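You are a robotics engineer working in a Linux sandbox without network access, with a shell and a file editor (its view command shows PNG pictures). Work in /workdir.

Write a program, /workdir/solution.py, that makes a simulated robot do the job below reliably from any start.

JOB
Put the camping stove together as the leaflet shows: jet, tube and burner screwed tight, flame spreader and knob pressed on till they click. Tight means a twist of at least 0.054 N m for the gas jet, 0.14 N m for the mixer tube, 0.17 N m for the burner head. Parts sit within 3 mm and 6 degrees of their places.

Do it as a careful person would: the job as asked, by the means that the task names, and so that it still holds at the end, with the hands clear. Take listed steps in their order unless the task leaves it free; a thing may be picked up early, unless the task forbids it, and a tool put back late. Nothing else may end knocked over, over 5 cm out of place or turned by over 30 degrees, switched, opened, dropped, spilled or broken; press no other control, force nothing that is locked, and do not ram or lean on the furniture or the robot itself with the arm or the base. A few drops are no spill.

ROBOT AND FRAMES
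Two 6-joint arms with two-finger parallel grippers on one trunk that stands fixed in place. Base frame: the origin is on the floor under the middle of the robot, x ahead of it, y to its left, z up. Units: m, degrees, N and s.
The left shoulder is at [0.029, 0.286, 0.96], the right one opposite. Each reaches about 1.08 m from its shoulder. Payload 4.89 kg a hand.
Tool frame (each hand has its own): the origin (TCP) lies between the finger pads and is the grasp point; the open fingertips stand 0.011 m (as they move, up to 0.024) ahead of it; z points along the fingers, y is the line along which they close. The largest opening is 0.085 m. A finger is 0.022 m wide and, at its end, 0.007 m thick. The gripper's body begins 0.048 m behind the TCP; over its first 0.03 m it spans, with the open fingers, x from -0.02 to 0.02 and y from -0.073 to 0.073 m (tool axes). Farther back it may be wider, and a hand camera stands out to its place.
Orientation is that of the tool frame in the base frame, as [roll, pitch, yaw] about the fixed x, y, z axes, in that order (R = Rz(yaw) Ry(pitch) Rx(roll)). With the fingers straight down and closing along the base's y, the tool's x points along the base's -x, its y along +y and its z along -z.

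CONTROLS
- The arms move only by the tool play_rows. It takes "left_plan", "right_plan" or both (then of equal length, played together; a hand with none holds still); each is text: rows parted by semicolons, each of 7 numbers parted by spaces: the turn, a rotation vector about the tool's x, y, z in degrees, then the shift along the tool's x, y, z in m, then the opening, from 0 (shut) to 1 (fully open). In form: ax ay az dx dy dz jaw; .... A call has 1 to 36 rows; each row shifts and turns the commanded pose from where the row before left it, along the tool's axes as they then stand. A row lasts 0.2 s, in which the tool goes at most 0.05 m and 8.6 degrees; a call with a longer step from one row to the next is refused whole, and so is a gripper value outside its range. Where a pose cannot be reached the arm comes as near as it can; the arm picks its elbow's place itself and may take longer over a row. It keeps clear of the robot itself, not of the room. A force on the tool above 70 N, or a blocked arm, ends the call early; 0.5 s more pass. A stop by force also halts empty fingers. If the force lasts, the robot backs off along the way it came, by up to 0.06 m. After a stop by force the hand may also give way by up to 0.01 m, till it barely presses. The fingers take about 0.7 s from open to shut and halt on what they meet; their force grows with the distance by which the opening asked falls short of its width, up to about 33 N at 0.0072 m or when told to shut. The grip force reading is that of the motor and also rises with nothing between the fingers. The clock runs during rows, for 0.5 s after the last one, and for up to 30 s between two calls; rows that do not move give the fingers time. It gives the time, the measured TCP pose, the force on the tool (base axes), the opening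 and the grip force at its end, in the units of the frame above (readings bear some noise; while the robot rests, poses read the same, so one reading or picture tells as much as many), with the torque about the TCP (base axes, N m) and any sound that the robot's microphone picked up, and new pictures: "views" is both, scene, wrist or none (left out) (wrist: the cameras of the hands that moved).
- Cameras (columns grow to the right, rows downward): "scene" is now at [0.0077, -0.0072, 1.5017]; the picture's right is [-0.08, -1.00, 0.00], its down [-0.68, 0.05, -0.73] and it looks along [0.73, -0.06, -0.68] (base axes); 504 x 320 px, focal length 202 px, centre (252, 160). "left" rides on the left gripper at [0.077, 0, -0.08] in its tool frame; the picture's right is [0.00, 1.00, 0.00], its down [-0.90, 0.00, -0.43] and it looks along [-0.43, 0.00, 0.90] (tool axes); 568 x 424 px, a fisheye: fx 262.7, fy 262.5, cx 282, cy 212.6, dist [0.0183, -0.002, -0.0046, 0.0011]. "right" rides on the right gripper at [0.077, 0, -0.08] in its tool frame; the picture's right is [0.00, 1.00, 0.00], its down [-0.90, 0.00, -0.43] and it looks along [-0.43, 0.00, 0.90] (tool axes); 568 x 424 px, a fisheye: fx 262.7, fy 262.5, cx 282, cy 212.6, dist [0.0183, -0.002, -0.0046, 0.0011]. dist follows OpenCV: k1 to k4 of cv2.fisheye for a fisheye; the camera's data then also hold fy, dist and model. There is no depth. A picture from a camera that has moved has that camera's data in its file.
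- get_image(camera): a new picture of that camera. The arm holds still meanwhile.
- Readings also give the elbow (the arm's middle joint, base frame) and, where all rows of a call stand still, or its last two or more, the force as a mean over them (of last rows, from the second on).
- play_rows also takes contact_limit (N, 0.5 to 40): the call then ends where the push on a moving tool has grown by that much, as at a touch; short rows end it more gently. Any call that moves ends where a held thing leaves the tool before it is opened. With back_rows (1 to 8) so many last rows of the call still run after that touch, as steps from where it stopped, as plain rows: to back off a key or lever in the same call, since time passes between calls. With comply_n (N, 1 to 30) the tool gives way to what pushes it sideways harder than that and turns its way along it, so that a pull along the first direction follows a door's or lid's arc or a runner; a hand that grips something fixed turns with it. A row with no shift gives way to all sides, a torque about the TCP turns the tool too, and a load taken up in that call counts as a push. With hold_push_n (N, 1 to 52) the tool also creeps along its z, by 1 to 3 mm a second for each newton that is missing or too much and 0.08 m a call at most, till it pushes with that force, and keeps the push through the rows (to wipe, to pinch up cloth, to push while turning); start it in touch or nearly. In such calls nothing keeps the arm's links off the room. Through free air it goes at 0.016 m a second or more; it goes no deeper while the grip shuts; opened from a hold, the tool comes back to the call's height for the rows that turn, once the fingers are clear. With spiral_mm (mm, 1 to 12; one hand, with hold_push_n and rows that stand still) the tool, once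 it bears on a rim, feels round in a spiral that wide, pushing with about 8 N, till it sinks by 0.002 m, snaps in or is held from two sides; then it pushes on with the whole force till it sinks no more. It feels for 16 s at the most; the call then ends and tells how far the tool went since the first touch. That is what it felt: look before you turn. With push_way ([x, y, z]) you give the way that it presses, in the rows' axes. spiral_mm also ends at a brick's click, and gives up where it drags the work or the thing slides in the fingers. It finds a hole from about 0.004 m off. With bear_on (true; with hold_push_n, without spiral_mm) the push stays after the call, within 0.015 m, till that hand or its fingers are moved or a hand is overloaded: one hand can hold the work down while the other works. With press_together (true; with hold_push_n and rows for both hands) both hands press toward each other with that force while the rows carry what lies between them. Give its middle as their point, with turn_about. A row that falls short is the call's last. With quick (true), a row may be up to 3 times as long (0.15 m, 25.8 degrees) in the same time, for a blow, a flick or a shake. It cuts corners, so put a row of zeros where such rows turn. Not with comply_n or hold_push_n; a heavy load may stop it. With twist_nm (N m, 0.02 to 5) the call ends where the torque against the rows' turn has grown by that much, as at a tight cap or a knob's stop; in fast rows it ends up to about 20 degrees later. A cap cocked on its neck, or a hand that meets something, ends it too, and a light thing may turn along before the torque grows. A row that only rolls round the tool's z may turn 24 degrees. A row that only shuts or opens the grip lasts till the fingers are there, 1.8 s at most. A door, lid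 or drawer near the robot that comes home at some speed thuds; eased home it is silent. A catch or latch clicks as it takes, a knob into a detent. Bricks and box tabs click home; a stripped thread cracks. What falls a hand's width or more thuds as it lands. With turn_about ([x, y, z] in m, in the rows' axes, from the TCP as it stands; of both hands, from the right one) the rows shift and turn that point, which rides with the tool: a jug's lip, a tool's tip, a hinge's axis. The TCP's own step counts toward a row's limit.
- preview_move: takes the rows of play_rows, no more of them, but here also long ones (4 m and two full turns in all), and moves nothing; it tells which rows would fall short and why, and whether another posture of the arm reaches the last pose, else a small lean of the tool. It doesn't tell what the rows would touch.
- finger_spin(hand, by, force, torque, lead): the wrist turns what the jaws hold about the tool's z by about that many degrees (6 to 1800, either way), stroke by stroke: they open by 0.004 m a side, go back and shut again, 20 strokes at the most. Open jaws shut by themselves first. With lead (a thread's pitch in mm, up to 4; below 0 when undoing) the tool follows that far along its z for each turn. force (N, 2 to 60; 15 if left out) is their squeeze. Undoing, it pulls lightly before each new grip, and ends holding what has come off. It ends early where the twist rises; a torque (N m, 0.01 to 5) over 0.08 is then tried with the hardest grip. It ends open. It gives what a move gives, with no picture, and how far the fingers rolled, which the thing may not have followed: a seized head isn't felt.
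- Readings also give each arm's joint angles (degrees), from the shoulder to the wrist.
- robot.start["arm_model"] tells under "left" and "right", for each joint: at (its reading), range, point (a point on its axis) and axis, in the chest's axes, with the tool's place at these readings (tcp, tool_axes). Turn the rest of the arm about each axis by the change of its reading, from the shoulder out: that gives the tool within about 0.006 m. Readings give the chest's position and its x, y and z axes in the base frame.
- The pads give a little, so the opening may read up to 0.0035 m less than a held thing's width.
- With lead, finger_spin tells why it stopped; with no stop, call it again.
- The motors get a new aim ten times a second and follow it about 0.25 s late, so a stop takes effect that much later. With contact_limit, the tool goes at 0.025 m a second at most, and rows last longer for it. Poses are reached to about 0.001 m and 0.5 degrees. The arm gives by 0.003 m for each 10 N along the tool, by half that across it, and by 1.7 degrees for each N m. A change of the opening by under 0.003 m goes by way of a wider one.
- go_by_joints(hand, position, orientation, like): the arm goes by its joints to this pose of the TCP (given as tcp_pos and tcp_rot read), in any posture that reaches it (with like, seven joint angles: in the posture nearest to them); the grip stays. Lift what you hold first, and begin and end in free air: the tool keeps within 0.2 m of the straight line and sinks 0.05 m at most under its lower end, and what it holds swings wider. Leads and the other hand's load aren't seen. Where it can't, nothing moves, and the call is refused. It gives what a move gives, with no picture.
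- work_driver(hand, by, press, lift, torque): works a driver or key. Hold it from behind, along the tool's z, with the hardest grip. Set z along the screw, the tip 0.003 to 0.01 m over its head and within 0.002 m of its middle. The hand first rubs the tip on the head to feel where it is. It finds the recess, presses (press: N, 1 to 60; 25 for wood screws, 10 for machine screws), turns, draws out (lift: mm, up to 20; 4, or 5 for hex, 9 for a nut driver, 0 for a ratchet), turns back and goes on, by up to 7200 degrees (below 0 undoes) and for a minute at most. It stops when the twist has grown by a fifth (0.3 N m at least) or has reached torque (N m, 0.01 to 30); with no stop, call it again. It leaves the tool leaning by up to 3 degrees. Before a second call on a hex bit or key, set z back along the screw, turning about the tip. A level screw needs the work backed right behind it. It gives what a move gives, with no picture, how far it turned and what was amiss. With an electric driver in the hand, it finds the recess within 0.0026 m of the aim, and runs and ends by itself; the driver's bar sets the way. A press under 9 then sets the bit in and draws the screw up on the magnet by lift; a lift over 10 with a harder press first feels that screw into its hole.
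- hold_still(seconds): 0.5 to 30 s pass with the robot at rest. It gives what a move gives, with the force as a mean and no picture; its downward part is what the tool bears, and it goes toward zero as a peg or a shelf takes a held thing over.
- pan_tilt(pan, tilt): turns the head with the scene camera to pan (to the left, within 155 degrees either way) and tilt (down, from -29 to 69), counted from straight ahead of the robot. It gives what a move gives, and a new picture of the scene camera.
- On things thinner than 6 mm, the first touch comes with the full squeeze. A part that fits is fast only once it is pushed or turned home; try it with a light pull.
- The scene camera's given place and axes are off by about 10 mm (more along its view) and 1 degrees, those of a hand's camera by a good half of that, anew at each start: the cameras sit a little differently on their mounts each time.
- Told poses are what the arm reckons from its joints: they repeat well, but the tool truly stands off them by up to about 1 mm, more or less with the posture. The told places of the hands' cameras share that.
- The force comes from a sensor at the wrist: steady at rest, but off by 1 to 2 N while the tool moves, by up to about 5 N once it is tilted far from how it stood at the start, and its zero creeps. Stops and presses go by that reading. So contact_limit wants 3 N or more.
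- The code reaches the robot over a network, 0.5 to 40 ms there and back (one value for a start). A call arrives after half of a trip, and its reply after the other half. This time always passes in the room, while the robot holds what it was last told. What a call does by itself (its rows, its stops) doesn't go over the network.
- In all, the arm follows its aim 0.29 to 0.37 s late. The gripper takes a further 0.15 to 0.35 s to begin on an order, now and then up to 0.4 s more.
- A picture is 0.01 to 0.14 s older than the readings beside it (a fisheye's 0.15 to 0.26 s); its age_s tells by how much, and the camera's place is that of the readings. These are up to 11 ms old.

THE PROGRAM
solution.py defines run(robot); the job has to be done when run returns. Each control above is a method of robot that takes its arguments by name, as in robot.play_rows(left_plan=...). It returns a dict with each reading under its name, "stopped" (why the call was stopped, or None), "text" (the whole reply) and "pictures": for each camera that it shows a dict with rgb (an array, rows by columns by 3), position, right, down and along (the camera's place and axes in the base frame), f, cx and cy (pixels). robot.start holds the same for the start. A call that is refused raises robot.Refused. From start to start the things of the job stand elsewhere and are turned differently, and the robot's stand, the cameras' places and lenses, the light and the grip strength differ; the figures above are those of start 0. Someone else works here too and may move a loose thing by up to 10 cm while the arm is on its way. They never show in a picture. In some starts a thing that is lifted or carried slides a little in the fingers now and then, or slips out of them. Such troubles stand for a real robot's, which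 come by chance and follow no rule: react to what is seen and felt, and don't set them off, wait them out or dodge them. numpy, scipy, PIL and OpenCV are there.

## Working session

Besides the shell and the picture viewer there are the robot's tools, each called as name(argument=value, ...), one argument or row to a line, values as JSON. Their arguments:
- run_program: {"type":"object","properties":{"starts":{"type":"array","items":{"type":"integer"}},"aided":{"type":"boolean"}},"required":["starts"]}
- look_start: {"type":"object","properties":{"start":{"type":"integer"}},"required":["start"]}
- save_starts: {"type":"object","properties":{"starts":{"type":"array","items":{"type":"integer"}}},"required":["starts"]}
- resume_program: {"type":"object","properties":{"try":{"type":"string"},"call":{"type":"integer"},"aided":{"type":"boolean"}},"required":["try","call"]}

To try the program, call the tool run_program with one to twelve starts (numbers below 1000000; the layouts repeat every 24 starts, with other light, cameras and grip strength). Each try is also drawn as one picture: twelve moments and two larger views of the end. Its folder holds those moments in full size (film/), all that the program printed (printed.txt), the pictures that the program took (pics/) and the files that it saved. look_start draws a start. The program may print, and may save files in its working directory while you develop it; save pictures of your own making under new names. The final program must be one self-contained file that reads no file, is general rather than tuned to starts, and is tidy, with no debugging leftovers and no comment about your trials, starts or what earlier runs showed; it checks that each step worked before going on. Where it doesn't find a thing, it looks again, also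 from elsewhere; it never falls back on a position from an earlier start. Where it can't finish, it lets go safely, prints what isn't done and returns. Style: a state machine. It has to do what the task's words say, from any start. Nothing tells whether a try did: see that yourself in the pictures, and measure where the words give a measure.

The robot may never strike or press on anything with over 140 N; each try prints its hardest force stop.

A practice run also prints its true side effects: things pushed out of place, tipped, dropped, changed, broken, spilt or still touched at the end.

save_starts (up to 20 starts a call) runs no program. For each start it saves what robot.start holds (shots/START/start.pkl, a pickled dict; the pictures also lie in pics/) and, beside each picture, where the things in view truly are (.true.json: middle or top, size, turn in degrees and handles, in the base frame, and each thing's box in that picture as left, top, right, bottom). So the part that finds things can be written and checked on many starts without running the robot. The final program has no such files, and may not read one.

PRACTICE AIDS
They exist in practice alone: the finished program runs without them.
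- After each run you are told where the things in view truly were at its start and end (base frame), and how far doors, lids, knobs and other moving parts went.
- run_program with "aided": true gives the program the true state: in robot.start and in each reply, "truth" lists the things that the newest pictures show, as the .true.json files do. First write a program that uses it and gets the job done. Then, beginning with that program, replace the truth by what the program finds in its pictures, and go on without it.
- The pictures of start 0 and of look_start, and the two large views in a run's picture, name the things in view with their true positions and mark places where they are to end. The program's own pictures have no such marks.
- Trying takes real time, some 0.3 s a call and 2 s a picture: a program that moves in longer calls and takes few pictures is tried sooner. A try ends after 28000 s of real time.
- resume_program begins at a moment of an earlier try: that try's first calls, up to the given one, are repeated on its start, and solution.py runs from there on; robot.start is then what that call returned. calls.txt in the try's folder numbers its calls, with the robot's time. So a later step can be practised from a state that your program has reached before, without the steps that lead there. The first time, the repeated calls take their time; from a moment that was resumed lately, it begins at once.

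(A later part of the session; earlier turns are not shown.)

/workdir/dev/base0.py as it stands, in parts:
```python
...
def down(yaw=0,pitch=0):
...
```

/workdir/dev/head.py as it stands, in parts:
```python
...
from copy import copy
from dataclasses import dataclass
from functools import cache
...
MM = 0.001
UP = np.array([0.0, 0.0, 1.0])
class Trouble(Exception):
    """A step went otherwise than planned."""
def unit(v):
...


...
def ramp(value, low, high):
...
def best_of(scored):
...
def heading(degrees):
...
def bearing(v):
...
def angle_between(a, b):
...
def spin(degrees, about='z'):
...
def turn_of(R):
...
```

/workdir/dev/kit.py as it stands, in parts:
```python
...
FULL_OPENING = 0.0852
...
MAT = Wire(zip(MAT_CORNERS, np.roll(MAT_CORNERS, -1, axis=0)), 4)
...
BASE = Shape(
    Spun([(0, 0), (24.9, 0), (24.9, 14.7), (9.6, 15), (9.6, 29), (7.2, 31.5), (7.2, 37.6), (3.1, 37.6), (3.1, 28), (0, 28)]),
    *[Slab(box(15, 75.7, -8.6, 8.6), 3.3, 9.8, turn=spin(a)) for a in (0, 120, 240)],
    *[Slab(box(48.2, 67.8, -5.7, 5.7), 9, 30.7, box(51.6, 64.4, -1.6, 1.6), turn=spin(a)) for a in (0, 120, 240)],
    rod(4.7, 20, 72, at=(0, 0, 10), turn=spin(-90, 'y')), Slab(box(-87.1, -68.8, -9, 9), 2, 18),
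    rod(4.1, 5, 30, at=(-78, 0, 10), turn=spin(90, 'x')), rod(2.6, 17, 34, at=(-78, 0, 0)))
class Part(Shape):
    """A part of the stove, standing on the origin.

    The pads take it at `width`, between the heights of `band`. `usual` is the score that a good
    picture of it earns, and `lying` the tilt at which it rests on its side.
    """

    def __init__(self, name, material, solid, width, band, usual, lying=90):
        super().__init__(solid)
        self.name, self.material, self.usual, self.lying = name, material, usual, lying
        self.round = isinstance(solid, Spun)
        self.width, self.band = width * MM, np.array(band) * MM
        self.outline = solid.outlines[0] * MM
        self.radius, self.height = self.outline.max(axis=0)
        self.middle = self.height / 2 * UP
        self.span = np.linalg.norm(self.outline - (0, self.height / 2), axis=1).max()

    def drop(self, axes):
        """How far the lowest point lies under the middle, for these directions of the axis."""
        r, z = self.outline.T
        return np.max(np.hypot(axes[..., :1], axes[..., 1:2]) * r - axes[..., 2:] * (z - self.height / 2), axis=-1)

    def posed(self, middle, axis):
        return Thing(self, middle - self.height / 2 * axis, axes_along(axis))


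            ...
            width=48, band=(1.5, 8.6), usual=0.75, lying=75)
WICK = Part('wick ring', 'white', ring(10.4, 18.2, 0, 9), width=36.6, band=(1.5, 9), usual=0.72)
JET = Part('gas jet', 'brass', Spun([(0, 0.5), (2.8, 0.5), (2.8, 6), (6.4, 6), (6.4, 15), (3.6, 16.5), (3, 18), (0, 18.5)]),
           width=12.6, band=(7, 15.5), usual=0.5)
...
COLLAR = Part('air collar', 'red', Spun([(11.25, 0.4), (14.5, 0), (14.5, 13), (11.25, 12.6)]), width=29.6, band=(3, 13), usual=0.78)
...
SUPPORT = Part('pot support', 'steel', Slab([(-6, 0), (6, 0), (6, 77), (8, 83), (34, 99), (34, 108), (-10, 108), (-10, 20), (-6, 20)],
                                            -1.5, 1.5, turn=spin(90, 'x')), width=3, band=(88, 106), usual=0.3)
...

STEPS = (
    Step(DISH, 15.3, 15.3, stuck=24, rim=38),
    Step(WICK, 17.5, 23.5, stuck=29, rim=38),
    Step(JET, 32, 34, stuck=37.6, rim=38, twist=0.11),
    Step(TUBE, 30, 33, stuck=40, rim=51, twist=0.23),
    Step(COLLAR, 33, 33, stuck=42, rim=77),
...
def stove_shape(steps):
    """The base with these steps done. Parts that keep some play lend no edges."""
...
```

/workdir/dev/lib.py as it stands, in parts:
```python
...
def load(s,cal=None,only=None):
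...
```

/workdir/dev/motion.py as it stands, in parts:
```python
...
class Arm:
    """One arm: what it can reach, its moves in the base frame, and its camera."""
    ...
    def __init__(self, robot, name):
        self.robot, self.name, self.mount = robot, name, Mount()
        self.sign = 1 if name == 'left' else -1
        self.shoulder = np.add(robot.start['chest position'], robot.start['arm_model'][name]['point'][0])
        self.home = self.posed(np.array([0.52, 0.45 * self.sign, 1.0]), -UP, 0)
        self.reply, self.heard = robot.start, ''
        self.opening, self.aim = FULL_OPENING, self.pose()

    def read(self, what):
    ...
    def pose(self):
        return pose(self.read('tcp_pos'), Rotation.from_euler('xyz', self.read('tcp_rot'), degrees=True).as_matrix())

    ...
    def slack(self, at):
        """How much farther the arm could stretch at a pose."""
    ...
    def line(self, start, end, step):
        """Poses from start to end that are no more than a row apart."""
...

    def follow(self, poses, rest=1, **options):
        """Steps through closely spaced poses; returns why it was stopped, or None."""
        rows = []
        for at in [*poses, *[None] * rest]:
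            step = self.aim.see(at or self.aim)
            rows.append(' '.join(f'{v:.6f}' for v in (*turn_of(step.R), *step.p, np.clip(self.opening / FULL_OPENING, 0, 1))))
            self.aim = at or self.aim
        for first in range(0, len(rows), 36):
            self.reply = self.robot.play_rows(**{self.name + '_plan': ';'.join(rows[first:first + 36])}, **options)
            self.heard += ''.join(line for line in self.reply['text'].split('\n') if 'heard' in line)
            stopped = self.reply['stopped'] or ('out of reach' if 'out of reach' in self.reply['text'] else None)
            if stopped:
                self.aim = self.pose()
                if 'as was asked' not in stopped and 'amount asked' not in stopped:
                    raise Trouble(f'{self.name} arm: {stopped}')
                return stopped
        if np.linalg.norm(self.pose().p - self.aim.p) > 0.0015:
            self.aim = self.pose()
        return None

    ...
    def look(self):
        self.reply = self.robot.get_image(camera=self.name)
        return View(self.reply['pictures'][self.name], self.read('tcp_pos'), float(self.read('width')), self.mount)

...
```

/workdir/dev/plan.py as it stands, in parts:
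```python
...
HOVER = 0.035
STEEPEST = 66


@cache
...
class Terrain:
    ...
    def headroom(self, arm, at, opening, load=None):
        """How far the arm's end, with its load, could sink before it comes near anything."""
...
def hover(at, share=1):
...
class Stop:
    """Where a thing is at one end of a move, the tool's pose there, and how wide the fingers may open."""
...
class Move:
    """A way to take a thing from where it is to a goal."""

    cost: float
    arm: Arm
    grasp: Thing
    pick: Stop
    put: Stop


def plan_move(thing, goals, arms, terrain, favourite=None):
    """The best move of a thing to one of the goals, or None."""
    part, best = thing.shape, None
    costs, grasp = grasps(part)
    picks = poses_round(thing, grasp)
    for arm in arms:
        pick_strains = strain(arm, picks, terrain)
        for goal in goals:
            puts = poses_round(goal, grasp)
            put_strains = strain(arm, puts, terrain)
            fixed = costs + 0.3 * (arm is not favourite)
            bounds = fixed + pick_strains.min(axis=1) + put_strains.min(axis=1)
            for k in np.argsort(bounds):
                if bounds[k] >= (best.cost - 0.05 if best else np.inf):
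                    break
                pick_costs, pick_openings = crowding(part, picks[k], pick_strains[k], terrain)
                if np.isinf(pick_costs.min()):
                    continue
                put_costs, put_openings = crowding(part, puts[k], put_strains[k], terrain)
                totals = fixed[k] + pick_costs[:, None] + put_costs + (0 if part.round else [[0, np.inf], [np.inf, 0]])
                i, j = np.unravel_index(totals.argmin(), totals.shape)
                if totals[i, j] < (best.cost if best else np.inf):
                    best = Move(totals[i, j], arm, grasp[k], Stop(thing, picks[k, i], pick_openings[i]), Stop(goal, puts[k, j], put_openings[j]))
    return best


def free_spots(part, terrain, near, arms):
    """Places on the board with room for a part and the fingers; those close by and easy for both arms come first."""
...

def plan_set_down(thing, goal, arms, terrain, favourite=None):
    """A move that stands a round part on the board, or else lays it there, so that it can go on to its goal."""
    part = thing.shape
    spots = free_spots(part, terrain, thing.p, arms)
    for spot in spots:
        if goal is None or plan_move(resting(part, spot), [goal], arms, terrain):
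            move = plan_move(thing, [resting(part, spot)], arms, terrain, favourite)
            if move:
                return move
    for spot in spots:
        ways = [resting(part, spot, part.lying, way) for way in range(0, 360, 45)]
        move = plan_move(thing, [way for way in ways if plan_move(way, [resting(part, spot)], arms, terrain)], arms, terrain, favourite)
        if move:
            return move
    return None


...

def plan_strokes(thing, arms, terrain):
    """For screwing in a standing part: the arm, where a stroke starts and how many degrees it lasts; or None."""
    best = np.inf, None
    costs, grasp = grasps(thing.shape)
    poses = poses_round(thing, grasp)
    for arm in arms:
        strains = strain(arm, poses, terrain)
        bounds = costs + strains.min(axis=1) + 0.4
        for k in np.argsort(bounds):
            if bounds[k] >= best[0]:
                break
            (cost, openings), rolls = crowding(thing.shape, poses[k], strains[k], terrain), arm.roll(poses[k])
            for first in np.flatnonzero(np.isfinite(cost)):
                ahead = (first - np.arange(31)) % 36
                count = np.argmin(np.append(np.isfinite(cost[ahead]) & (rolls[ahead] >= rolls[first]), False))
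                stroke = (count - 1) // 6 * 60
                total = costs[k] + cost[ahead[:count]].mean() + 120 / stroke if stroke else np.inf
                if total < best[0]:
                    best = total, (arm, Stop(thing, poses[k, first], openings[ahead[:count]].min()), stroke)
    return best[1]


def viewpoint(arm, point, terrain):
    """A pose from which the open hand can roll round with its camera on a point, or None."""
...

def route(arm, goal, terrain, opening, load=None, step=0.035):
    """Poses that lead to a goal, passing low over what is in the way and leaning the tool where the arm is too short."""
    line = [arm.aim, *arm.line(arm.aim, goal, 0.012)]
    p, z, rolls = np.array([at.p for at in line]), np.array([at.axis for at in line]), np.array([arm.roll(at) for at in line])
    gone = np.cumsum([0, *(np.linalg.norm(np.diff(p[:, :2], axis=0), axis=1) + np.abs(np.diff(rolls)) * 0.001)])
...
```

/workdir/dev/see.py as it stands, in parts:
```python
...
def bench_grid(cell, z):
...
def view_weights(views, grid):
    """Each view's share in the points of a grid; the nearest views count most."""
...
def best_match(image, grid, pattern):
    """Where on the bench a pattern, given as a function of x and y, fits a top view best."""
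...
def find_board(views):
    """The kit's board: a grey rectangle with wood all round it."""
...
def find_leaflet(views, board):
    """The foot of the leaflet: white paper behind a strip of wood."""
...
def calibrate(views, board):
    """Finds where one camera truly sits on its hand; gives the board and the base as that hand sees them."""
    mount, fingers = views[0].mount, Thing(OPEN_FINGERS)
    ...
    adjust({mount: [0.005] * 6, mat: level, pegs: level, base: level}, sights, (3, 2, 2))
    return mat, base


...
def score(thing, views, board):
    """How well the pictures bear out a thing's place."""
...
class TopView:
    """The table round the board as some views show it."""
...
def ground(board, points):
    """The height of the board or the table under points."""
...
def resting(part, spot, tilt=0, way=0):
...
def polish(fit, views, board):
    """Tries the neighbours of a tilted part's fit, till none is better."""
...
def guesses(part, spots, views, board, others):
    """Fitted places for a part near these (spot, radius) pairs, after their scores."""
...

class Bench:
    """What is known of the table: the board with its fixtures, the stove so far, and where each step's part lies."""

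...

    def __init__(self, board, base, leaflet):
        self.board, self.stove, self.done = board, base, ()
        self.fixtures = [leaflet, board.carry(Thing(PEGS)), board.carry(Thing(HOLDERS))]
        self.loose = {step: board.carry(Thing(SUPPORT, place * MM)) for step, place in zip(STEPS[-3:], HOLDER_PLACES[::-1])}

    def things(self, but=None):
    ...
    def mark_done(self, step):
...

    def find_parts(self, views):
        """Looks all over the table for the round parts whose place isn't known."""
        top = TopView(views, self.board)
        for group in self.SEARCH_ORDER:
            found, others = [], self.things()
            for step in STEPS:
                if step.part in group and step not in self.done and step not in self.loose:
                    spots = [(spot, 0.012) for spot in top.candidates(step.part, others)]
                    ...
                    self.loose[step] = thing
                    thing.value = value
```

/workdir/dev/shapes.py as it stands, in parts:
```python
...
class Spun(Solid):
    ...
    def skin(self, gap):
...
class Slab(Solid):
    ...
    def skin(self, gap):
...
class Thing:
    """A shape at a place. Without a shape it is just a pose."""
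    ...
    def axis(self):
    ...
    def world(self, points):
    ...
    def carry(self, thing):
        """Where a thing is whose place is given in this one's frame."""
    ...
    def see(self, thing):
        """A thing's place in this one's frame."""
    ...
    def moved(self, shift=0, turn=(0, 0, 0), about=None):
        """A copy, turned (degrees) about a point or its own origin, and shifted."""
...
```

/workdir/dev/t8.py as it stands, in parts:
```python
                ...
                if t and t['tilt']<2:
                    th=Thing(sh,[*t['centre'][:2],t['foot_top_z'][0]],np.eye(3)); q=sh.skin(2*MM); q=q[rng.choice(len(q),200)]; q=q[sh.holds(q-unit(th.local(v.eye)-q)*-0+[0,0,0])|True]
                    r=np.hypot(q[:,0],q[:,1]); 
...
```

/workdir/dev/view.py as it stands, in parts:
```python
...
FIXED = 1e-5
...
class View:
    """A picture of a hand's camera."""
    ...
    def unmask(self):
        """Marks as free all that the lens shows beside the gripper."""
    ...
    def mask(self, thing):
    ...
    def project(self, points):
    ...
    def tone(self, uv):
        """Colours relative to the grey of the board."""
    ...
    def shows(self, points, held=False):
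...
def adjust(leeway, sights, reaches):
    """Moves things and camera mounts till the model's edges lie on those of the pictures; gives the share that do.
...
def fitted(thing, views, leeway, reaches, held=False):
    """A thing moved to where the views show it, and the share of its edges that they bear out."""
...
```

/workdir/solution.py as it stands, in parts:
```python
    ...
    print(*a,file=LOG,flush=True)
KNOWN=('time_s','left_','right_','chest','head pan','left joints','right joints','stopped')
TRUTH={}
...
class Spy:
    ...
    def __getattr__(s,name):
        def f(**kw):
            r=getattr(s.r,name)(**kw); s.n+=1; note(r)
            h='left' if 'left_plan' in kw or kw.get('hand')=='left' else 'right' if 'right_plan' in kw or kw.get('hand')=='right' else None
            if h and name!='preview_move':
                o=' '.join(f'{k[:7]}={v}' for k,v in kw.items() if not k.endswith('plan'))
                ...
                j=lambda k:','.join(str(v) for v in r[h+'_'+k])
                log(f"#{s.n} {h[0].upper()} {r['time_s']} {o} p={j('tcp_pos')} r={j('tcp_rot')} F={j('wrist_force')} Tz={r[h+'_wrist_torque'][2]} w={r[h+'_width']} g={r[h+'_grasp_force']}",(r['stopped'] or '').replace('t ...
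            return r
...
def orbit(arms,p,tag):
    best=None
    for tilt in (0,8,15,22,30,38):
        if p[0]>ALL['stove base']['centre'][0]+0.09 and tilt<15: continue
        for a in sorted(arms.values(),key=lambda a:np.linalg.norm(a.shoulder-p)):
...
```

```bash
cd /workdir/dev; cat > job.py <<'E'


# ---------------------------------------------------------------- the job

STATIONS = ((0.80, 0.27), (0.80, 0.09)), ((0.68, 0.33), (0.68, 0.12)), ((0.87, 0.36), (0.84, 0.16))
STATION_HEIGHT = 0.945
PECKS = [np.zeros(3)] + [radius * MM * heading(way) for radius, count in ((0.9, 4), (1.7, 8), (2.6, 8))
                         for way in (0, 180, 90, 270, 45, 225, 135, 315)[:count]]
MOST_SETBACKS, MOST_MOVES = 7, 12


class Job:
    """The state machine: each state is a method that returns the next one."""

    def __init__(self, robot):
        self.troubles = Trouble, robot.Refused
        self.arms = [Arm(robot, 'left'), Arm(robot, 'right')]
        self.arm = self.arms[0]     # the arm at work
        self.bench = None
        self.move = None            # the move under way
        self.held = None            # the part in the hand, in the tool's frame
        self.fast = False           # whether the part of this step is tight or has clicked
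        self.setbacks = self.moves = self.sweeps = 0

    def run(self):
        state = self.begin
        while state:
            try:
                state = state()
            except self.troubles as trouble:
                print(f'{state.__name__}: {trouble}')
                self.setbacks += 1
                state = None if state == self.finish else self.finish if self.setbacks > MOST_SETBACKS + 1 else self.recover
        undone = [step.part.name for step in STEPS if not self.bench or step not in self.bench.done]
        print('Not done: ' + ', '.join(undone) if undone else 'The stove is put together.')

    @property
    def step(self):
        return STEPS[len(self.bench.done)]

    # ---- states

    def begin(self):
        for arm in self.arms:
            arm.move(arm.home)
        return self.survey

    def survey(self):
        """Looks over the whole table for the stove and the loose parts."""
        views = []
        for arm in self.arms:
            self.take_turn(arm)
            for (x, y), way in zip(STATIONS[self.sweeps % len(STATIONS)], (1, -1)):
                self.go(arm.posed(np.array([x, y * arm.sign - 0.03, STATION_HEIGHT]), -UP, -120 * way), FULL_OPENING)
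                views += arm.look_round((-120 * way, 0, 120 * way))
        self.sweeps += 1
        self.bench = self.bench or first_sight(views, self.arms)
        self.bench.find_stove(views)
        self.bench.find_parts(views)
        return self.choose

    def choose(self):
        """Takes up the next step and picks the arm that looks at its part."""
        if len(self.bench.done) == len(STEPS):
            return self.finish
        if self.step not in self.bench.loose:
            raise Trouble(f'the {self.step.part.name} is not to be seen')
        self.move = self.plan(roughly=True)
        place = self.bench.loose[self.step].p
        self.take_turn(self.move.arm if self.move else min(self.arms, key=lambda arm: np.linalg.norm(arm.shoulder - place)))
        return self.inspect

    def inspect(self):
        """Looks closely at the part and plans its move."""
        self.moves += 1
        if self.moves > MOST_MOVES:
            raise Trouble(f'no headway with the {self.step.part.name}')
        if not self.bench.refit(self.step, self.look_at(self.bench.loose[self.step]), doubt=self.setbacks):
            raise Trouble(f'the {self.step.part.name} is no longer where it was')
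        self.move = self.plan()
        if not self.move:
            raise Trouble(f'no way to take the {self.step.part.name}')
        if self.move.arm is not self.arm:
            self.take_turn(self.move.arm)
            return self.inspect
        return self.pick

    def pick(self):
        """Takes the part and lifts it."""
        pick, arm = self.move.pick, self.arm
        self.go(hover(pick.at), pick.opening, rest=3)
        if not self.bench.still_there(pick.thing, arm.look()):
            return self.inspect
        self.take(pick)
        drift = arm.pose().see(pick.at)
        self.held = pick.at.see(pick.thing).moved(drift.p * (1, 0, 1), turn_of(drift.R) * (0, 1, 0), np.zeros(3))
        arm.move(hover(arm.aim), step=0.008)
        self.check_grip(pick.thing.shape)
        return self.insert if self.move.socket else self.set_down

    def set_down(self):
        """Leaves the part where it can be taken anew."""
        self.put(self.move.put)
        self.bench.loose[self.step] = self.move.put.thing
        return self.choose

    def insert(self):
        """Sets the part on its place on the stove, trying round about where it doesn't go on at once."""
        socket, stove = self.move.socket, self.bench.stove
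        put = self.peck(socket, lambda: self.line_up(socket, stove.see(self.move.put.at)))
        self.let_go(put, (socket.rim - socket.loose) * MM)
        self.bench.loose[self.step] = put.thing
        self.fast = 'snap' in self.arm.heard
        return self.check if socket is self.step else self.choose

    def check(self):
        """Looks whether the part is on its place, and sees to it that it is fast."""
        step = self.step
        views = self.look_at(self.bench.loose[step])
        self.bench.refit_stove(views)
        if not self.bench.is_seated(step, views):
            raise Trouble(f'the {step.part.name} is not on its place')
        if not self.fast and (step.twist or step.clicks):
            return self.screw if step.twist else self.press
        self.bench.mark_done(step)
        self.fast, self.setbacks, self.moves = False, 0, 0
        return self.choose

    def screw(self):
        """Runs the part down its thread stroke by stroke, and tightens it."""
        step, bench = self.step, self.bench
        strokes = plan_strokes(bench.stove.carry(step.place(step.seat)), self.arms, bench.terrain(step), self.arm)
        if not strokes:
            raise Trouble(f'no way to turn the {step.part.name}')
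        arm, start, stroke = strokes
        if arm is not self.arm:
            self.take_turn(arm)
            return self.check
        centre, left_over = start.thing.p, (step.loose - step.seat) * MM
        self.go(hover(start.at), start.opening)
        for turned in range(0, THREAD_TURN + 720, stroke):
            at = start.at.moved(left_over * max(1 - turned / THREAD_TURN, 0) * UP)
            self.take(Stop(start.thing, at, start.opening))
            if self.stroke(step, centre, stroke):
                self.fast = True
                self.let_go(start, 0, pressed=3 * MM)
                return self.check
            arm.release(start.opening, 1.5 * MM)
            arm.swing(arm.roll(at) - arm.roll(arm.aim), centre)
        raise Trouble(f'the {step.part.name} does not get tight')

    def press(self):
        """Takes hold of the part again and pushes it home."""
        step, bench = self.step, self.bench
        thing = bench.stove.carry(step.place(step.loose))
        move = plan_move(thing, [thing], self.arms, bench.terrain(step), self.arm)
        if not move:
            raise Trouble(f'no way to press the {step.part.name}')
        self.take_turn(move.arm)
        self.go(hover(move.pick.at), move.pick.opening)
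        self.take(move.pick)
        for push in (8, 16, 28):
            self.arm.follow([], rest=6, **self.arm.pushing(push))
            self.fast = 'snap' in self.arm.heard
            if self.fast:
                break
        self.let_go(move.pick, 0, pressed=push * 0.3 * MM)
        if not self.fast:
            raise Trouble(f'the {step.part.name} does not click')
        return self.check

    def recover(self):
        """Gets the hand empty and clear, then starts afresh from what is to be seen."""
        arm = self.arm
        arm.aim = arm.pose()
        holding, width = self.held, float(arm.read('width'))
        if holding and arm.holds(holding.shape) and self.setbacks <= MOST_SETBACKS:
            arm.move(hover(arm.aim, 0.5), step=0.008)
            self.put(self.move.pick)
        elif self.bench:
            self.let_go(Stop(None, arm.aim, min(width + 0.008, FULL_OPENING)), 0.02)
        return self.finish if self.setbacks >= MOST_SETBACKS else self.survey

    def finish(self):
        self.go(self.arm.home, FULL_OPENING)

    # ---- what the states are made of

    def take_turn(self, arm):
        """Sends the other arm out of the way."""
        if arm is not self.arm:
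            self.go(self.arm.home, FULL_OPENING)
            self.arm = arm

    def go(self, goal, opening=None, rest=1):
        """Takes the tool to a pose, over all that is in the way."""
        arm = self.arm
        if not self.bench:
            arm.opening = opening
            arm.move(goal, rest=rest)
        elif self.held:
            arm.follow(route(arm, goal, self.bench.terrain(self.step), self.held.shape.width, self.held, step=0.022), rest)
            self.check_grip(self.held.shape)
        else:
            poses = route(arm, goal, self.bench.terrain(), max(opening, arm.opening))
            arm.follow(poses, rest, opening=opening)

    def look_at(self, thing):
        """Pictures of a thing from three sides."""
        arm = self.arm
        rolls = np.array([-120, 0, 120]) * (1 if arm.roll(arm.aim) < 0 else -1)
        at = viewpoint(arm, thing.middle, self.bench.terrain())
        if not at:
            raise Trouble(f'no view of the {thing.shape.name}')
        self.go(arm.posed(at.p, at.axis, rolls[0]), FULL_OPENING)
        return arm.look_round(rolls)

    def plan(self, roughly=False):
        """The next move of this step's part: onto the stove, or else to where it can be taken better."""
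        bench, step = self.bench, self.step
        if step.part is SUPPORT:
            return plan_support(bench, step, self.arms, self.arm, choose=roughly)
        thing, goal, terrain = bench.loose[step], bench.stove.carry(step.place(step.loose)), bench.terrain(step)
        move = plan_move(thing, [goal], self.arms, terrain, self.arm)
        if move:
            move.socket = step
        if roughly or move and move.cost < FAIR_COST:
            return move
        return plan_set_down(thing, goal, self.arms, terrain, self.arm, move.cost if move else np.inf) or move

    def take(self, stop):
        """Lowers the open fingers round a part and shuts them."""
        arm, part = self.arm, stop.thing.shape
        if np.linalg.norm(arm.aim.p - stop.at.p) > HOVER / 2:
            arm.settle(hover(stop.at, 0.8))
            arm.feel(arm.aim.moved(stop.at.p - hover(stop.at, 0.8).p), force=7)
        else:
            arm.settle(stop.at)
        if np.linalg.norm(arm.pose().p - stop.at.p) > 2.5 * MM:
            raise Trouble(f'something is in the way at the {part.name}')
        arm.grip(max(part.width - part.squeeze, 0))
        arm.heard = ''
        self.check_grip(part)

    def check_grip(self, part):
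        if not self.arm.holds(part):
            raise Trouble(f'the {part.name} is not in the hand')

    def holding_at(self, put, rise):
        """The tool's pose that has the held part a height over its goal."""
        part = put.at.carry(self.held)
        turn = np.degrees(np.cross(part.axis, put.thing.axis))
        return put.at.moved(put.thing.p - part.p + rise * UP, turn, part.p)

    def lower(self, put, rise, offset=0):
        """Lowers the held part onto its goal; gives the height at which it touches and the push on it."""
        arm = self.arm
        arm.settle(self.holding_at(put, rise).moved(offset), self.held.p)
        idle = arm.read('wrist_force')
        arm.feel(arm.aim.moved(-(rise + 4 * MM) * UP))
        self.check_grip(self.held.shape)
        return arm.pose().carry(self.held).p[2] - put.thing.p[2], arm.read('wrist_force') - idle

    def put(self, stop):
        """Sets the held part down on the table, or a support in its holder."""
        self.go(self.holding_at(stop, HOVER))
        if self.held.shape is SUPPORT:
            self.peck(STEPS[-1], lambda: stop)
        elif self.lower(stop, 0.02)[0] > 8 * MM:
            raise Trouble(f'something is under the {self.held.shape.name}')
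        self.let_go(stop, 0)

    def line_up(self, socket, planned):
        """Brings the held part over the stove and looks where both are; gives the place to put it."""
        arm, bench = self.arm, self.bench

        def put():
            return Stop(bench.stove.carry(socket.place(socket.loose)), bench.stove.carry(planned), self.move.put.opening)

        over = self.holding_at(put(), (socket.rim - socket.loose + 12) * MM)
        views = []
        for at in (other_side(arm, over, self.held, bench.terrain(self.step)), over):
            self.go(at, rest=3)
            views.append(arm.look())
        self.held = in_hand(self.held, views)
        for view in views:
            view.mask(view.hand.carry(self.held))
        bench.refit_stove(views)
        return put()

    def peck(self, socket, aim):
        """Lowers the held part till it goes in. Where it sticks it is tried again the way it was pushed, or round about."""
        rise, highest = (socket.rim - socket.loose + 3) * MM, (socket.stuck - socket.loose - 0.7) * MM
        offsets, offset, pushed = list(PECKS), None, False
        for count in range(len(PECKS) + 8):
            if count % 6 == 0:
                put = aim()
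            offset = offset + 0.6 * MM * unit(push * (1, 1, 0)) if pushed else offsets.pop(0)
            height, push = self.lower(put, rise, offset)
            if height < highest - 2.5 * MM:
                return put
            highest, pushed = max(highest, height), np.hypot(*push[:2]) > 1.2 and count % 6 < 5
            self.arm.move(self.arm.aim.moved((rise - height) * UP), step=0.01, rest=0)
            if not offsets:
                break
        raise Trouble(f'the {self.held.shape.name} does not go in')

    def let_go(self, stop, clear, pressed=MM):
        """Opens the fingers and draws them up, past a height over the place."""
        arm, self.held = self.arm, None
        arm.release(stop.opening, pressed)
        arm.move(hover(arm.aim, max(1, clear / HOVER + 0.3)), step=0.012)

    def stroke(self, step, centre, degrees):
        """Turns the gripped part: fast till it bears, then bit by bit. Tells whether it is tight."""
        arm = self.arm
        idle, end = arm.twist(centre), arm.roll(arm.aim) + degrees
        while end - arm.roll(arm.aim) > 4:
            if not arm.swing(end - arm.roll(arm.aim), centre, twist_nm=min(step.twist / 2, 0.08), **arm.pushing(4)):
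                break
            for count in range(int((end - arm.roll(arm.aim)) / 3)):
                arm.swing(3, centre, rest=2, **arm.pushing(4 + 50 * step.twist))
                if arm.twist(centre) - idle > step.twist:
                    return True
                if count > 7 and arm.twist(centre) - idle < step.twist / 2:
                    break
        return False


def run(robot):
    Job(robot).run()
E
python - <<'E'
s=open('motion.py').read()
a=s.index('    def follow(')
s=s[:a]+'''    def follow(self, poses, rest=1, opening=None, **options):
        """Steps through closely spaced poses, perhaps opening on the way; tells whether a touch or a twist stopped it."""
        rows = []
        for count, at in enumerate([*poses, *[None] * rest]):
            self.opening = opening if opening and count >= len(poses) // 3 else self.opening
            step = self.aim.see(at or self.aim)
            rows.append(' '.join(f'{v:.6f}' for v in (*turn_of(step.R), *step.p, np.clip(self.opening / FULL_OPENING, 0, 1))))
            self.aim = at or self.aim
        for first in range(0, len(rows), 36):
            self.reply = self.robot.play_rows(**{self.name + '_plan': ';'.join(rows[first:first + 36])}, **options)
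            self.heard += ''.join(line for line in self.reply['text'].split('\\n') if 'heard' in line)
            stopped = self.reply['stopped'] or ('out of reach' if 'out of reach' in self.reply['text'] else None)
            if stopped:
                self.aim = self.pose()
                if 'as was asked' not in stopped and 'amount asked' not in stopped:
                    raise Trouble(f'{self.name} arm: {stopped}')
                return True
        if np.linalg.norm(self.pose().p - self.aim.p) > 0.002:
            self.aim = self.pose()
        return False

    def move(self, goal, step=0.035, **options):
        return self.follow(self.line(self.aim, goal, step), **options)

    def settle(self, goal, point=np.zeros(3)):
        """Goes to a pose, and mends the aim till a point of the tool is just over its place."""
        self.move(goal, step=0.008, rest=2)
        for _ in range(3):
            miss = goal.world(point) - self.pose().world(point)
            if np.linalg.norm(miss[:2]) < 0.3 * MM:
                break
            self.follow([self.aim.moved(0.8 * miss)], rest=2)

    def feel(self, goal, force=5):
        """Creeps to a pose, or till it touches something."""
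        self.move(goal, step=0.004, rest=0, contact_limit=force)

    def swing(self, degrees, centre, rest=0, **options):
        """Carries the tool clockwise round an upright line."""
        count = int(abs(degrees) / 8.4) + 1
        return self.follow([self.aim.moved(turn=-UP * degrees * (k + 1) / count, about=centre) for k in range(count)], rest, **options)

    def pushing(self, force):
        """The options that keep up a push straight down."""
        return dict(hold_push_n=force, push_way=list(-UP @ self.aim.R))

    def twist(self, centre):
        """The torque on the tool about an upright line, against a clockwise turn."""
        return (self.read('wrist_torque') + np.cross(self.pose().p - centre, self.read('wrist_force')))[2]

    def grip(self, opening):
        self.opening = opening
        self.follow([])

    def holds(self, part):
        return self.opening + 1.2 * MM < self.read('width') < part.width + 3 * MM

    def release(self, opening, pressed):
        """Eases off a push, and opens."""
        self.follow([self.aim.moved(pressed * UP)], rest=0)
        self.grip(opening)
        self.aim = self.pose()

    def look(self):
        self.reply = self.robot.get_image(camera=self.name)
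        return View(self.reply['pictures'][self.name], self.pose().p, float(self.read('width')), self.mount)

    def look_round(self, rolls):
        views = []
        for roll in rolls:
            turn = roll - self.roll(self.aim)
            count = int(abs(turn) / 22) + 1
            self.follow([self.aim.moved(turn=self.aim.axis * turn * (k + 1) / count) for k in range(count)], rest=3)
            views.append(self.look())
        return views
'''
s=s.replace("        self.reply, self.heard = robot.start, ''\n","        self.reply, self.heard = robot.start, ''\n        self.offset = np.zeros(3)   # from where the arm reckons its tool to where it is\n")
s=s.replace("pose(self.read('tcp_pos'), Rot","pose(self.read('tcp_pos') + self.offset, Rot")
s+='''

def first_sight(views, arms):
    """Finds the board, and by it how the cameras sit and how far each arm is off; gives the bench."""
    board = find_board(views)
    if not board:
        raise Trouble('the board is not to be seen')
    leeway = {board: [0.03, 0.03, 1e-4, FIXED, FIXED, 0.1], **{arm.mount: [0.012] * 6 for arm in arms}}
    adjust(leeway, [(view, board, False) for view in views], (30, 20, 12, 8, 5, 3))
    for view in views:
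        view.unmask()
    own = {arm: [view for view in views if view.mount is arm.mount] for arm in arms}
    mats = {arm: calibrate(own[arm], board) for arm in arms}
    board = Thing(MAT, np.mean([mat.p for mat in mats.values()], axis=0), spin(np.mean([bearing(mat.R[:, 0]) for mat in mats.values()])))
    for arm in arms:
        arm.offset = board.p - mats[arm].p
        for hand in (arm.aim, *(view.hand for view in own[arm])):
            hand.p = hand.p + arm.offset
    return Bench(board, find_leaflet(views, board))
'''
open('motion.py','w').write(s)

s=open('see.py').read()
s=s.replace("gives the board and the base as that hand sees them.","gives the board as that hand sees it.").replace("    return mat, base\n","    return mat\n")
s=s.replace('''    def __init__(self, board, base, leaflet):
        self.board, self.stove, self.done = board, base, ()
''','''    def __init__(self, board, leaflet):
        self.board, self.stove, self.done = board, None, ()
''')
s=s.replace('''    def find_parts(self, views):
        """Looks all over the table for the round parts whose place isn't known."""
        top = TopView(views, self.board)
''','''    def find_stove(self, views):
        """Looks all over the board for the base: a dark star."""
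        def pattern(x, y):
            return np.where(BASE.holds(np.dstack([x, y, np.full_like(x, 6 * MM)])), 1, -1) * (np.hypot(x, y) < 0.09)

        grid = bench_grid(0.002, self.board.p[2] + 0.01)
        light = sum(weight * view.tone(view.project(grid)).mean(axis=-1) for weight, view in zip(view_weights(views, grid), views))
        _, p, R = best_match(ramp(light, 0.9, 0.5) * (ground(self.board, grid) == self.board.p[2]), grid, pattern)
        self.stove = Thing(stove_shape(self.done), np.append(p[:2], self.board.p[2]), R)
        self.refit_stove(views)

    def refit_stove(self, views):
        self.stove.p[2] = self.board.p[2]
        stove, share = fitted(self.stove, views, [0.003, 0.003, 0.0004, FIXED, FIXED, 0.05], (6, 4, 3, 2, 2))
        if share < 0.1:
            raise Trouble('the stove is not where it was')
        self.stove = stove

    def refit(self, step, views, doubt):
        """Finds a part's place exactly, in close views; tells whether it is there. With each doubt, less will do."""
        part, thing = step.part, self.loose[step]
        if part is SUPPORT:
            return fitted(thing, views, [0.5 * MM] * 3 + [0.04] * 3, (8, 5, 3, 2, 2))[1] > 0.12
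        fit = best_of(guesses(part, [(thing.middle, 0.012)], views, self.board, self.things(step)))
        if fit[0] < max(0.56 - 0.05 * doubt, 0.4) * part.usual:
            return False
        thing = polish(fit, views, self.board)[1]
        self.loose[step] = part.posed(thing.middle, -thing.axis) if part in (WICK, COLLAR) and thing.axis[2] < 0 else thing
        return True

    def still_there(self, thing, view):
        """Whether a last picture bears out a part's place, as far as it shows it."""
        if thing.shape is SUPPORT or view.shows(thing.skin(3 * MM)).mean() < 0.5:
            return True
        return score(thing, [view], self.board) > 0.35 * thing.shape.usual

    def is_seated(self, step, views):
        return True

    def find_parts(self, views):
        """Looks all over the table for the round parts that are still loose."""
        top = TopView(views, self.board)
        self.loose = {step: thing for step, thing in self.loose.items() if step.part is SUPPORT}
''')
s=s.replace("if step.part in group and step not in self.done and step not in self.loose:","if step.part in group and step not in self.done:")
s=s.replace("                    thing.value = value\n","")
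s=s.replace('''class Bench:''','''def in_hand(held, views):
    """Where a part sits between the pads."""
    return held


class Bench:''')
open('see.py','w').write(s)

s=open('kit.py').read()
s=s.replace("def __init__(self, name, material, solid, width, band, usual, lying=90):","def __init__(self, name, material, solid, width, band, usual, lying=90, squeeze=7.5):")
s=s.replace("self.width, self.band = width * MM, np.array(band) * MM","self.width, self.band, self.squeeze = width * MM, np.array(band) * MM, squeeze * MM")
s=s.replace("band=(1.5, 9), usual=0.72)","band=(1.5, 9), usual=0.72, squeeze=5)")
s=s.replace("The pads take it at `width`, between the heights of `band`.","The pads take it at `width` less `squeeze`, between the heights of `band`.")
s=s.replace("STEPS = (","THREAD_TURN = 1080\nSTEPS = (")
open('kit.py','w').write(s)

s=open('plan.py').read()
s=s.replace("STEEPEST = 66\n","STEEPEST = 66\nFAIR_COST = 10\n")
s=s.replace('''    """A way to take a thing from where it is to a goal."""

    cost: float
    arm: Arm
    grasp: Thing
    pick: Stop
    put: Stop
''','''    """A way to take a thing from where it is to a goal; `socket` is the step whose place on the stove that is, if any."""

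    cost: float
    arm: Arm
    pick: Stop
    put: Stop
    socket: Step = None
''').replace("arm, grasp[k], Stop(thing","arm, Stop(thing")
a=s.index('def plan_set_down'); b=s.index('def plan_strokes')
s=s[:a]+'''def plan_by_way_of(thing, stands, goal, arms, terrain, favourite):
    """The first of two moves that take a thing to a stand and on to a goal, at the cost of the harder one; or None."""
    options = []
    for stand in stands:
        second = plan_move(stand, [goal], arms, terrain)
        first = second and plan_move(thing, [stand], arms, terrain, favourite)
        if first:
            options.append((-first.cost - second.cost, replace(first, cost=max(first.cost, second.cost))))
    return best_of(options)[1]


def plan_set_down(thing, goal, arms, terrain, favourite, most):
    """A move that stands a round part on the board, or lays it there, and costs less than `most` with what follows."""
    part = thing.shape
    for spot in free_spots(part, terrain, thing.p, arms):
        upright, lying = resting(part, spot), [resting(part, spot, part.lying, way) for way in range(0, 360, 60)]
        options = [plan_by_way_of(thing, [upright], goal, arms, terrain, favourite)]
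        if not options[0] or options[0].cost > FAIR_COST:
            options.append(plan_by_way_of(thing, lying, goal if part is JET else upright, arms, terrain, favourite))
        move = min(filter(None, options), key=lambda option: option.cost, default=None)
        if move and move.cost < most - 1:
            return move
    return None


def plan_support(bench, step, arms, favourite, choose):
    """The next move of a support: into its slot, or else into a stand in which the hand can take it the other way round.

    With `choose`, the step is given the support that is easiest to bring.
    """
    goal, options = bench.stove.carry(step.place(step.loose)), []
    later = STEPS[STEPS.index(step) + 1:]
    for relay in (False, True):
        for owner in (step, *later) if choose else (step,):
            thing, terrain = bench.loose[owner], bench.terrain(owner)
            stands = {other: bench.stove.carry(other.place(other.loose)) for other in later} | {None: thing.moved(turn=180 * UP)}
            for socket, stand in stands.items() if relay else [(step, goal)]:
                move = plan_by_way_of(thing, [stand], goal, arms, terrain, favourite) if relay else plan_move(thing, [goal], arms, terrain, favourite)
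                if move:
                    options.append((-move.cost + 9 * (np.linalg.norm(thing.p - goal.p) < 0.11), owner, replace(move, socket=socket)))
        if options:
            _, owner, move = best_of(options)
            bench.loose[step], bench.loose[owner] = bench.loose[owner], bench.loose[step]
            return move
    return None


'''+s[b:]
s=s.replace("def plan_strokes(thing, arms, terrain):","def plan_strokes(thing, arms, terrain, favourite):")
s=s.replace("        bounds = costs + strains.min(axis=1) + 0.4\n","        fixed = costs + 0.3 * (arm is not favourite)\n        bounds = fixed + strains.min(axis=1) + 0.5\n").replace("total = costs[k] + cost[ahead","total = fixed[k] + cost[ahead")
s=s.replace('''def route(''','''def other_side(arm, at, load, terrain):
    """A pose for a second look: the wrist rolled far round, and raised as its load needs."""
    side = arm.posed(at.p, at.axis, arm.roll(at) - np.copysign(140, arm.roll(at)))
    side = side.moved(max(0.008 - terrain.headroom(arm, side, load.shape.width, load), 0) * UP)
    return side if arm.slack(side) > 0.003 else at


def route(''')
open('plan.py','w').write(s)
s=open('head.py').read()
s=s.replace("from dataclasses import dataclass","from dataclasses import dataclass, replace")
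open('head.py','w').write(s)
E
cat > debug.py <<'E'


import pickle, time, traceback, os
np.set_printoptions(precision=2, suppress=True, linewidth=220)
LOG=open('log.txt','w')
def log(*a):
    print(*a,file=LOG,flush=True)
KNOWN=('time_s','left_','right_','chest','head pan','left joints','right joints','stopped')
TRUTH={}; REC=[]; NOW={'state':'','job':None,'n':0,'pics':0}
def note(r):
    for t in r.get('truth') or []: TRUTH[t['name']]=t
class Spy:
    def __init__(s,robot):
        s.r=robot; s.start=robot.start; s.Refused=robot.Refused; note(robot.start)
    def __getattr__(s,name):
        def f(**kw):
            try: r=getattr(s.r,name)(**kw)
            except s.Refused as e: log('REFUSED',name,e,kw); raise
            NOW['n']+=1; note(r)
            h='left' if 'left_plan' in kw or kw.get('hand')=='left' else 'right' if 'right_plan' in kw or kw.get('hand')=='right' else None
            if h and name!='preview_move':
                o=' '.join(f'{k[:4]}={v:.3g}' for k,v in kw.items() if not k.endswith('plan') and k!='push_way')
                ex=' | '.join(l for l in r['text'].split('\n') if not l.startswith(KNOWN))
                j=lambda k:','.join(str(v) for v in r[h+'_'+k])
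                log(f"  #{NOW['n']} {h[0].upper()} {r['time_s']} n{kw[h+'_plan'].count(';')+1} {o} p={j('tcp_pos')} r={j('tcp_rot')} F={j('wrist_force')} Tz={r[h+'_wrist_torque'][2]} w={r[h+'_width']}",(r['stopped'] or '').replace('the force on the tool changed by as much as was asked','TOUCH').split(';')[0][:110],ex[:200])
            return r
        return f
def pr(t): return t and (t.p.copy(),t.R.copy())
def _state(name):
    f=getattr(Job,name)
    def g(s):
        NOW.update(state=name,job=s); t0=time.process_time()
        log(f"@{name} #{NOW['n']} {s.step.part.name if s.bench and len(s.bench.done)<12 else ''} {s.arm.name}")
        try: return f(s)
        except s.troubles as e: log('TROUBLE',name,e); raise
        finally:
            if time.process_time()-t0>8: log(f'  cpu {time.process_time()-t0:.0f}')
    g.__name__=name; setattr(Job,name,g)
for _n in 'begin survey choose inspect pick set_down insert check screw press recover finish'.split(): _state(_n)
def _after(owner,name,tell):
    f=owner[name] if isinstance(owner,dict) else getattr(owner,name)
    def g(*a,**k):
        r=f(*a,**k)
        try: tell(r,*a,**k)
        except Exception: log(traceback.format_exc())
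        return r
    owner.__setitem__(name,g) if isinstance(owner,dict) else setattr(owner,name,g)
def tilt(t): return round(float(angle_between(t.axis,UP)))
def _look(v,arm):
    j=NOW['job']; b=j.bench; c=dict(arm.reply['pictures'][arm.name]); c['png']=cv2.imencode('.png',c.pop('rgb'),[cv2.IMWRITE_PNG_COMPRESSION,1])[1]
    REC.append(dict(n=NOW['n'],state=NOW['state'],hand=arm.name,pic=c,tcp=v.hand.p.copy(),width=v.width,mount=pr(arm.mount),grey=arm.mount.grey,truth=arm.reply.get('truth'),held=pr(j.held),
        step=b and len(b.done),board=b and pr(b.board),stove=b and pr(b.stove),loose=b and {STEPS.index(k):pr(t) for k,t in b.loose.items()},leaflet=b and pr(b.fixtures[0])))
    with open('views.pkl','ab') as f: pickle.dump(REC.pop(),f)
_after(Arm,'look',_look)
def _plan(m,s,roughly=False):
    log('  plan'+' rough'*roughly, m and f"{m.arm.name} c{m.cost:.1f} tilt {180-tilt(m.pick.at)}/{180-tilt(m.put.at)} roll {m.arm.roll(m.pick.at):.0f}/{m.arm.roll(m.put.at):.0f} open {m.pick.opening*1000:.0f}/{m.put.opening*1000:.0f} held {m.pick.at.see(m.pick.thing).p*1000} to {m.socket.way if m.socket else ('down',m.put.thing.p*1000,tilt(m.put.thing))}")
_after(Job,'plan',_plan)
def _refit(r,b,step,views,doubt):
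    t=b.loose[step]; log('  refit',r,t.middle*1000,'tilt',tilt(t),'score %.2f'%(score(t,views,b.board)/t.shape.usual),TRUTH.get(t.shape.name) and (TRUTH[t.shape.name]['centre'],TRUTH[t.shape.name]['tilt']))
_after(Bench,'refit',_refit)
_after(Bench,'refit_stove',lambda r,b,views:log('  stove',b.stove.p*1000,'yaw %.1f'%bearing(b.stove.R[:,0]),'share %.2f'%fitted(b.stove,views,[1e-5]*6,(2,))[1],TRUTH.get('stove base') and (TRUTH['stove base']['centre'],TRUTH['stove base']['yaw'])))
_after(Bench,'find_parts',lambda r,b,views:log('  found',b.board.p*1000,' '.join(f'{k.part.name[-4:]}{np.int32(t.middle*1000)}t{tilt(t)}' for k,t in b.loose.items() if k.part.round)))
_after(Bench,'still_there',lambda r,b,t,v:log('  still',r,'%.2f'%(score(t,[v],b.board)/t.shape.usual),'shown %.2f'%v.shows(t.skin(3*MM)).mean()))
_after(Bench,'is_seated',lambda r,b,step,v:log('  seated',r,TRUTH.get(step.part.name) and [TRUTH[step.part.name][k] for k in('centre','tilt','foot_top_z')]))
_after(globals(),'in_hand',lambda r,h,v:log('  in hand',(r.p-h.p)*1000,turn_of(r.R@h.R.T)))
_after(Job,'lower',lambda r,s,put,rise,offset=0:log('  LOWER',s.held.shape.name,'offset',offset*1000,'miss',(s.arm.pose().carry(s.held).p-put.thing.p)*1000,'push',r[1]))
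_after(globals(),'plan_strokes',lambda r,*a:log('  strokes',r and (r[0].name,180-tilt(r[1].at),round(float(r[0].roll(r[1].at))),r[2],r[1].opening)))
def run(robot):
    t0=time.time()
    try: Job(Spy(robot)).run()
    except Exception: log(traceback.format_exc()); raise
    finally: log('END',NOW['n'],'calls',round(time.time()-t0),'s real',round(time.process_time()),'cpu')
E
cat > build.sh <<'E'
cd /workdir/dev; cat head.py shapes.py kit.py view.py see.py motion.py plan.py job.py $1 > ../solution.py; python -m py_compile ../solution.py && wc -l ../solution.py
E
sh build.sh debug.py
```

```text
1730 ../solution.py
```

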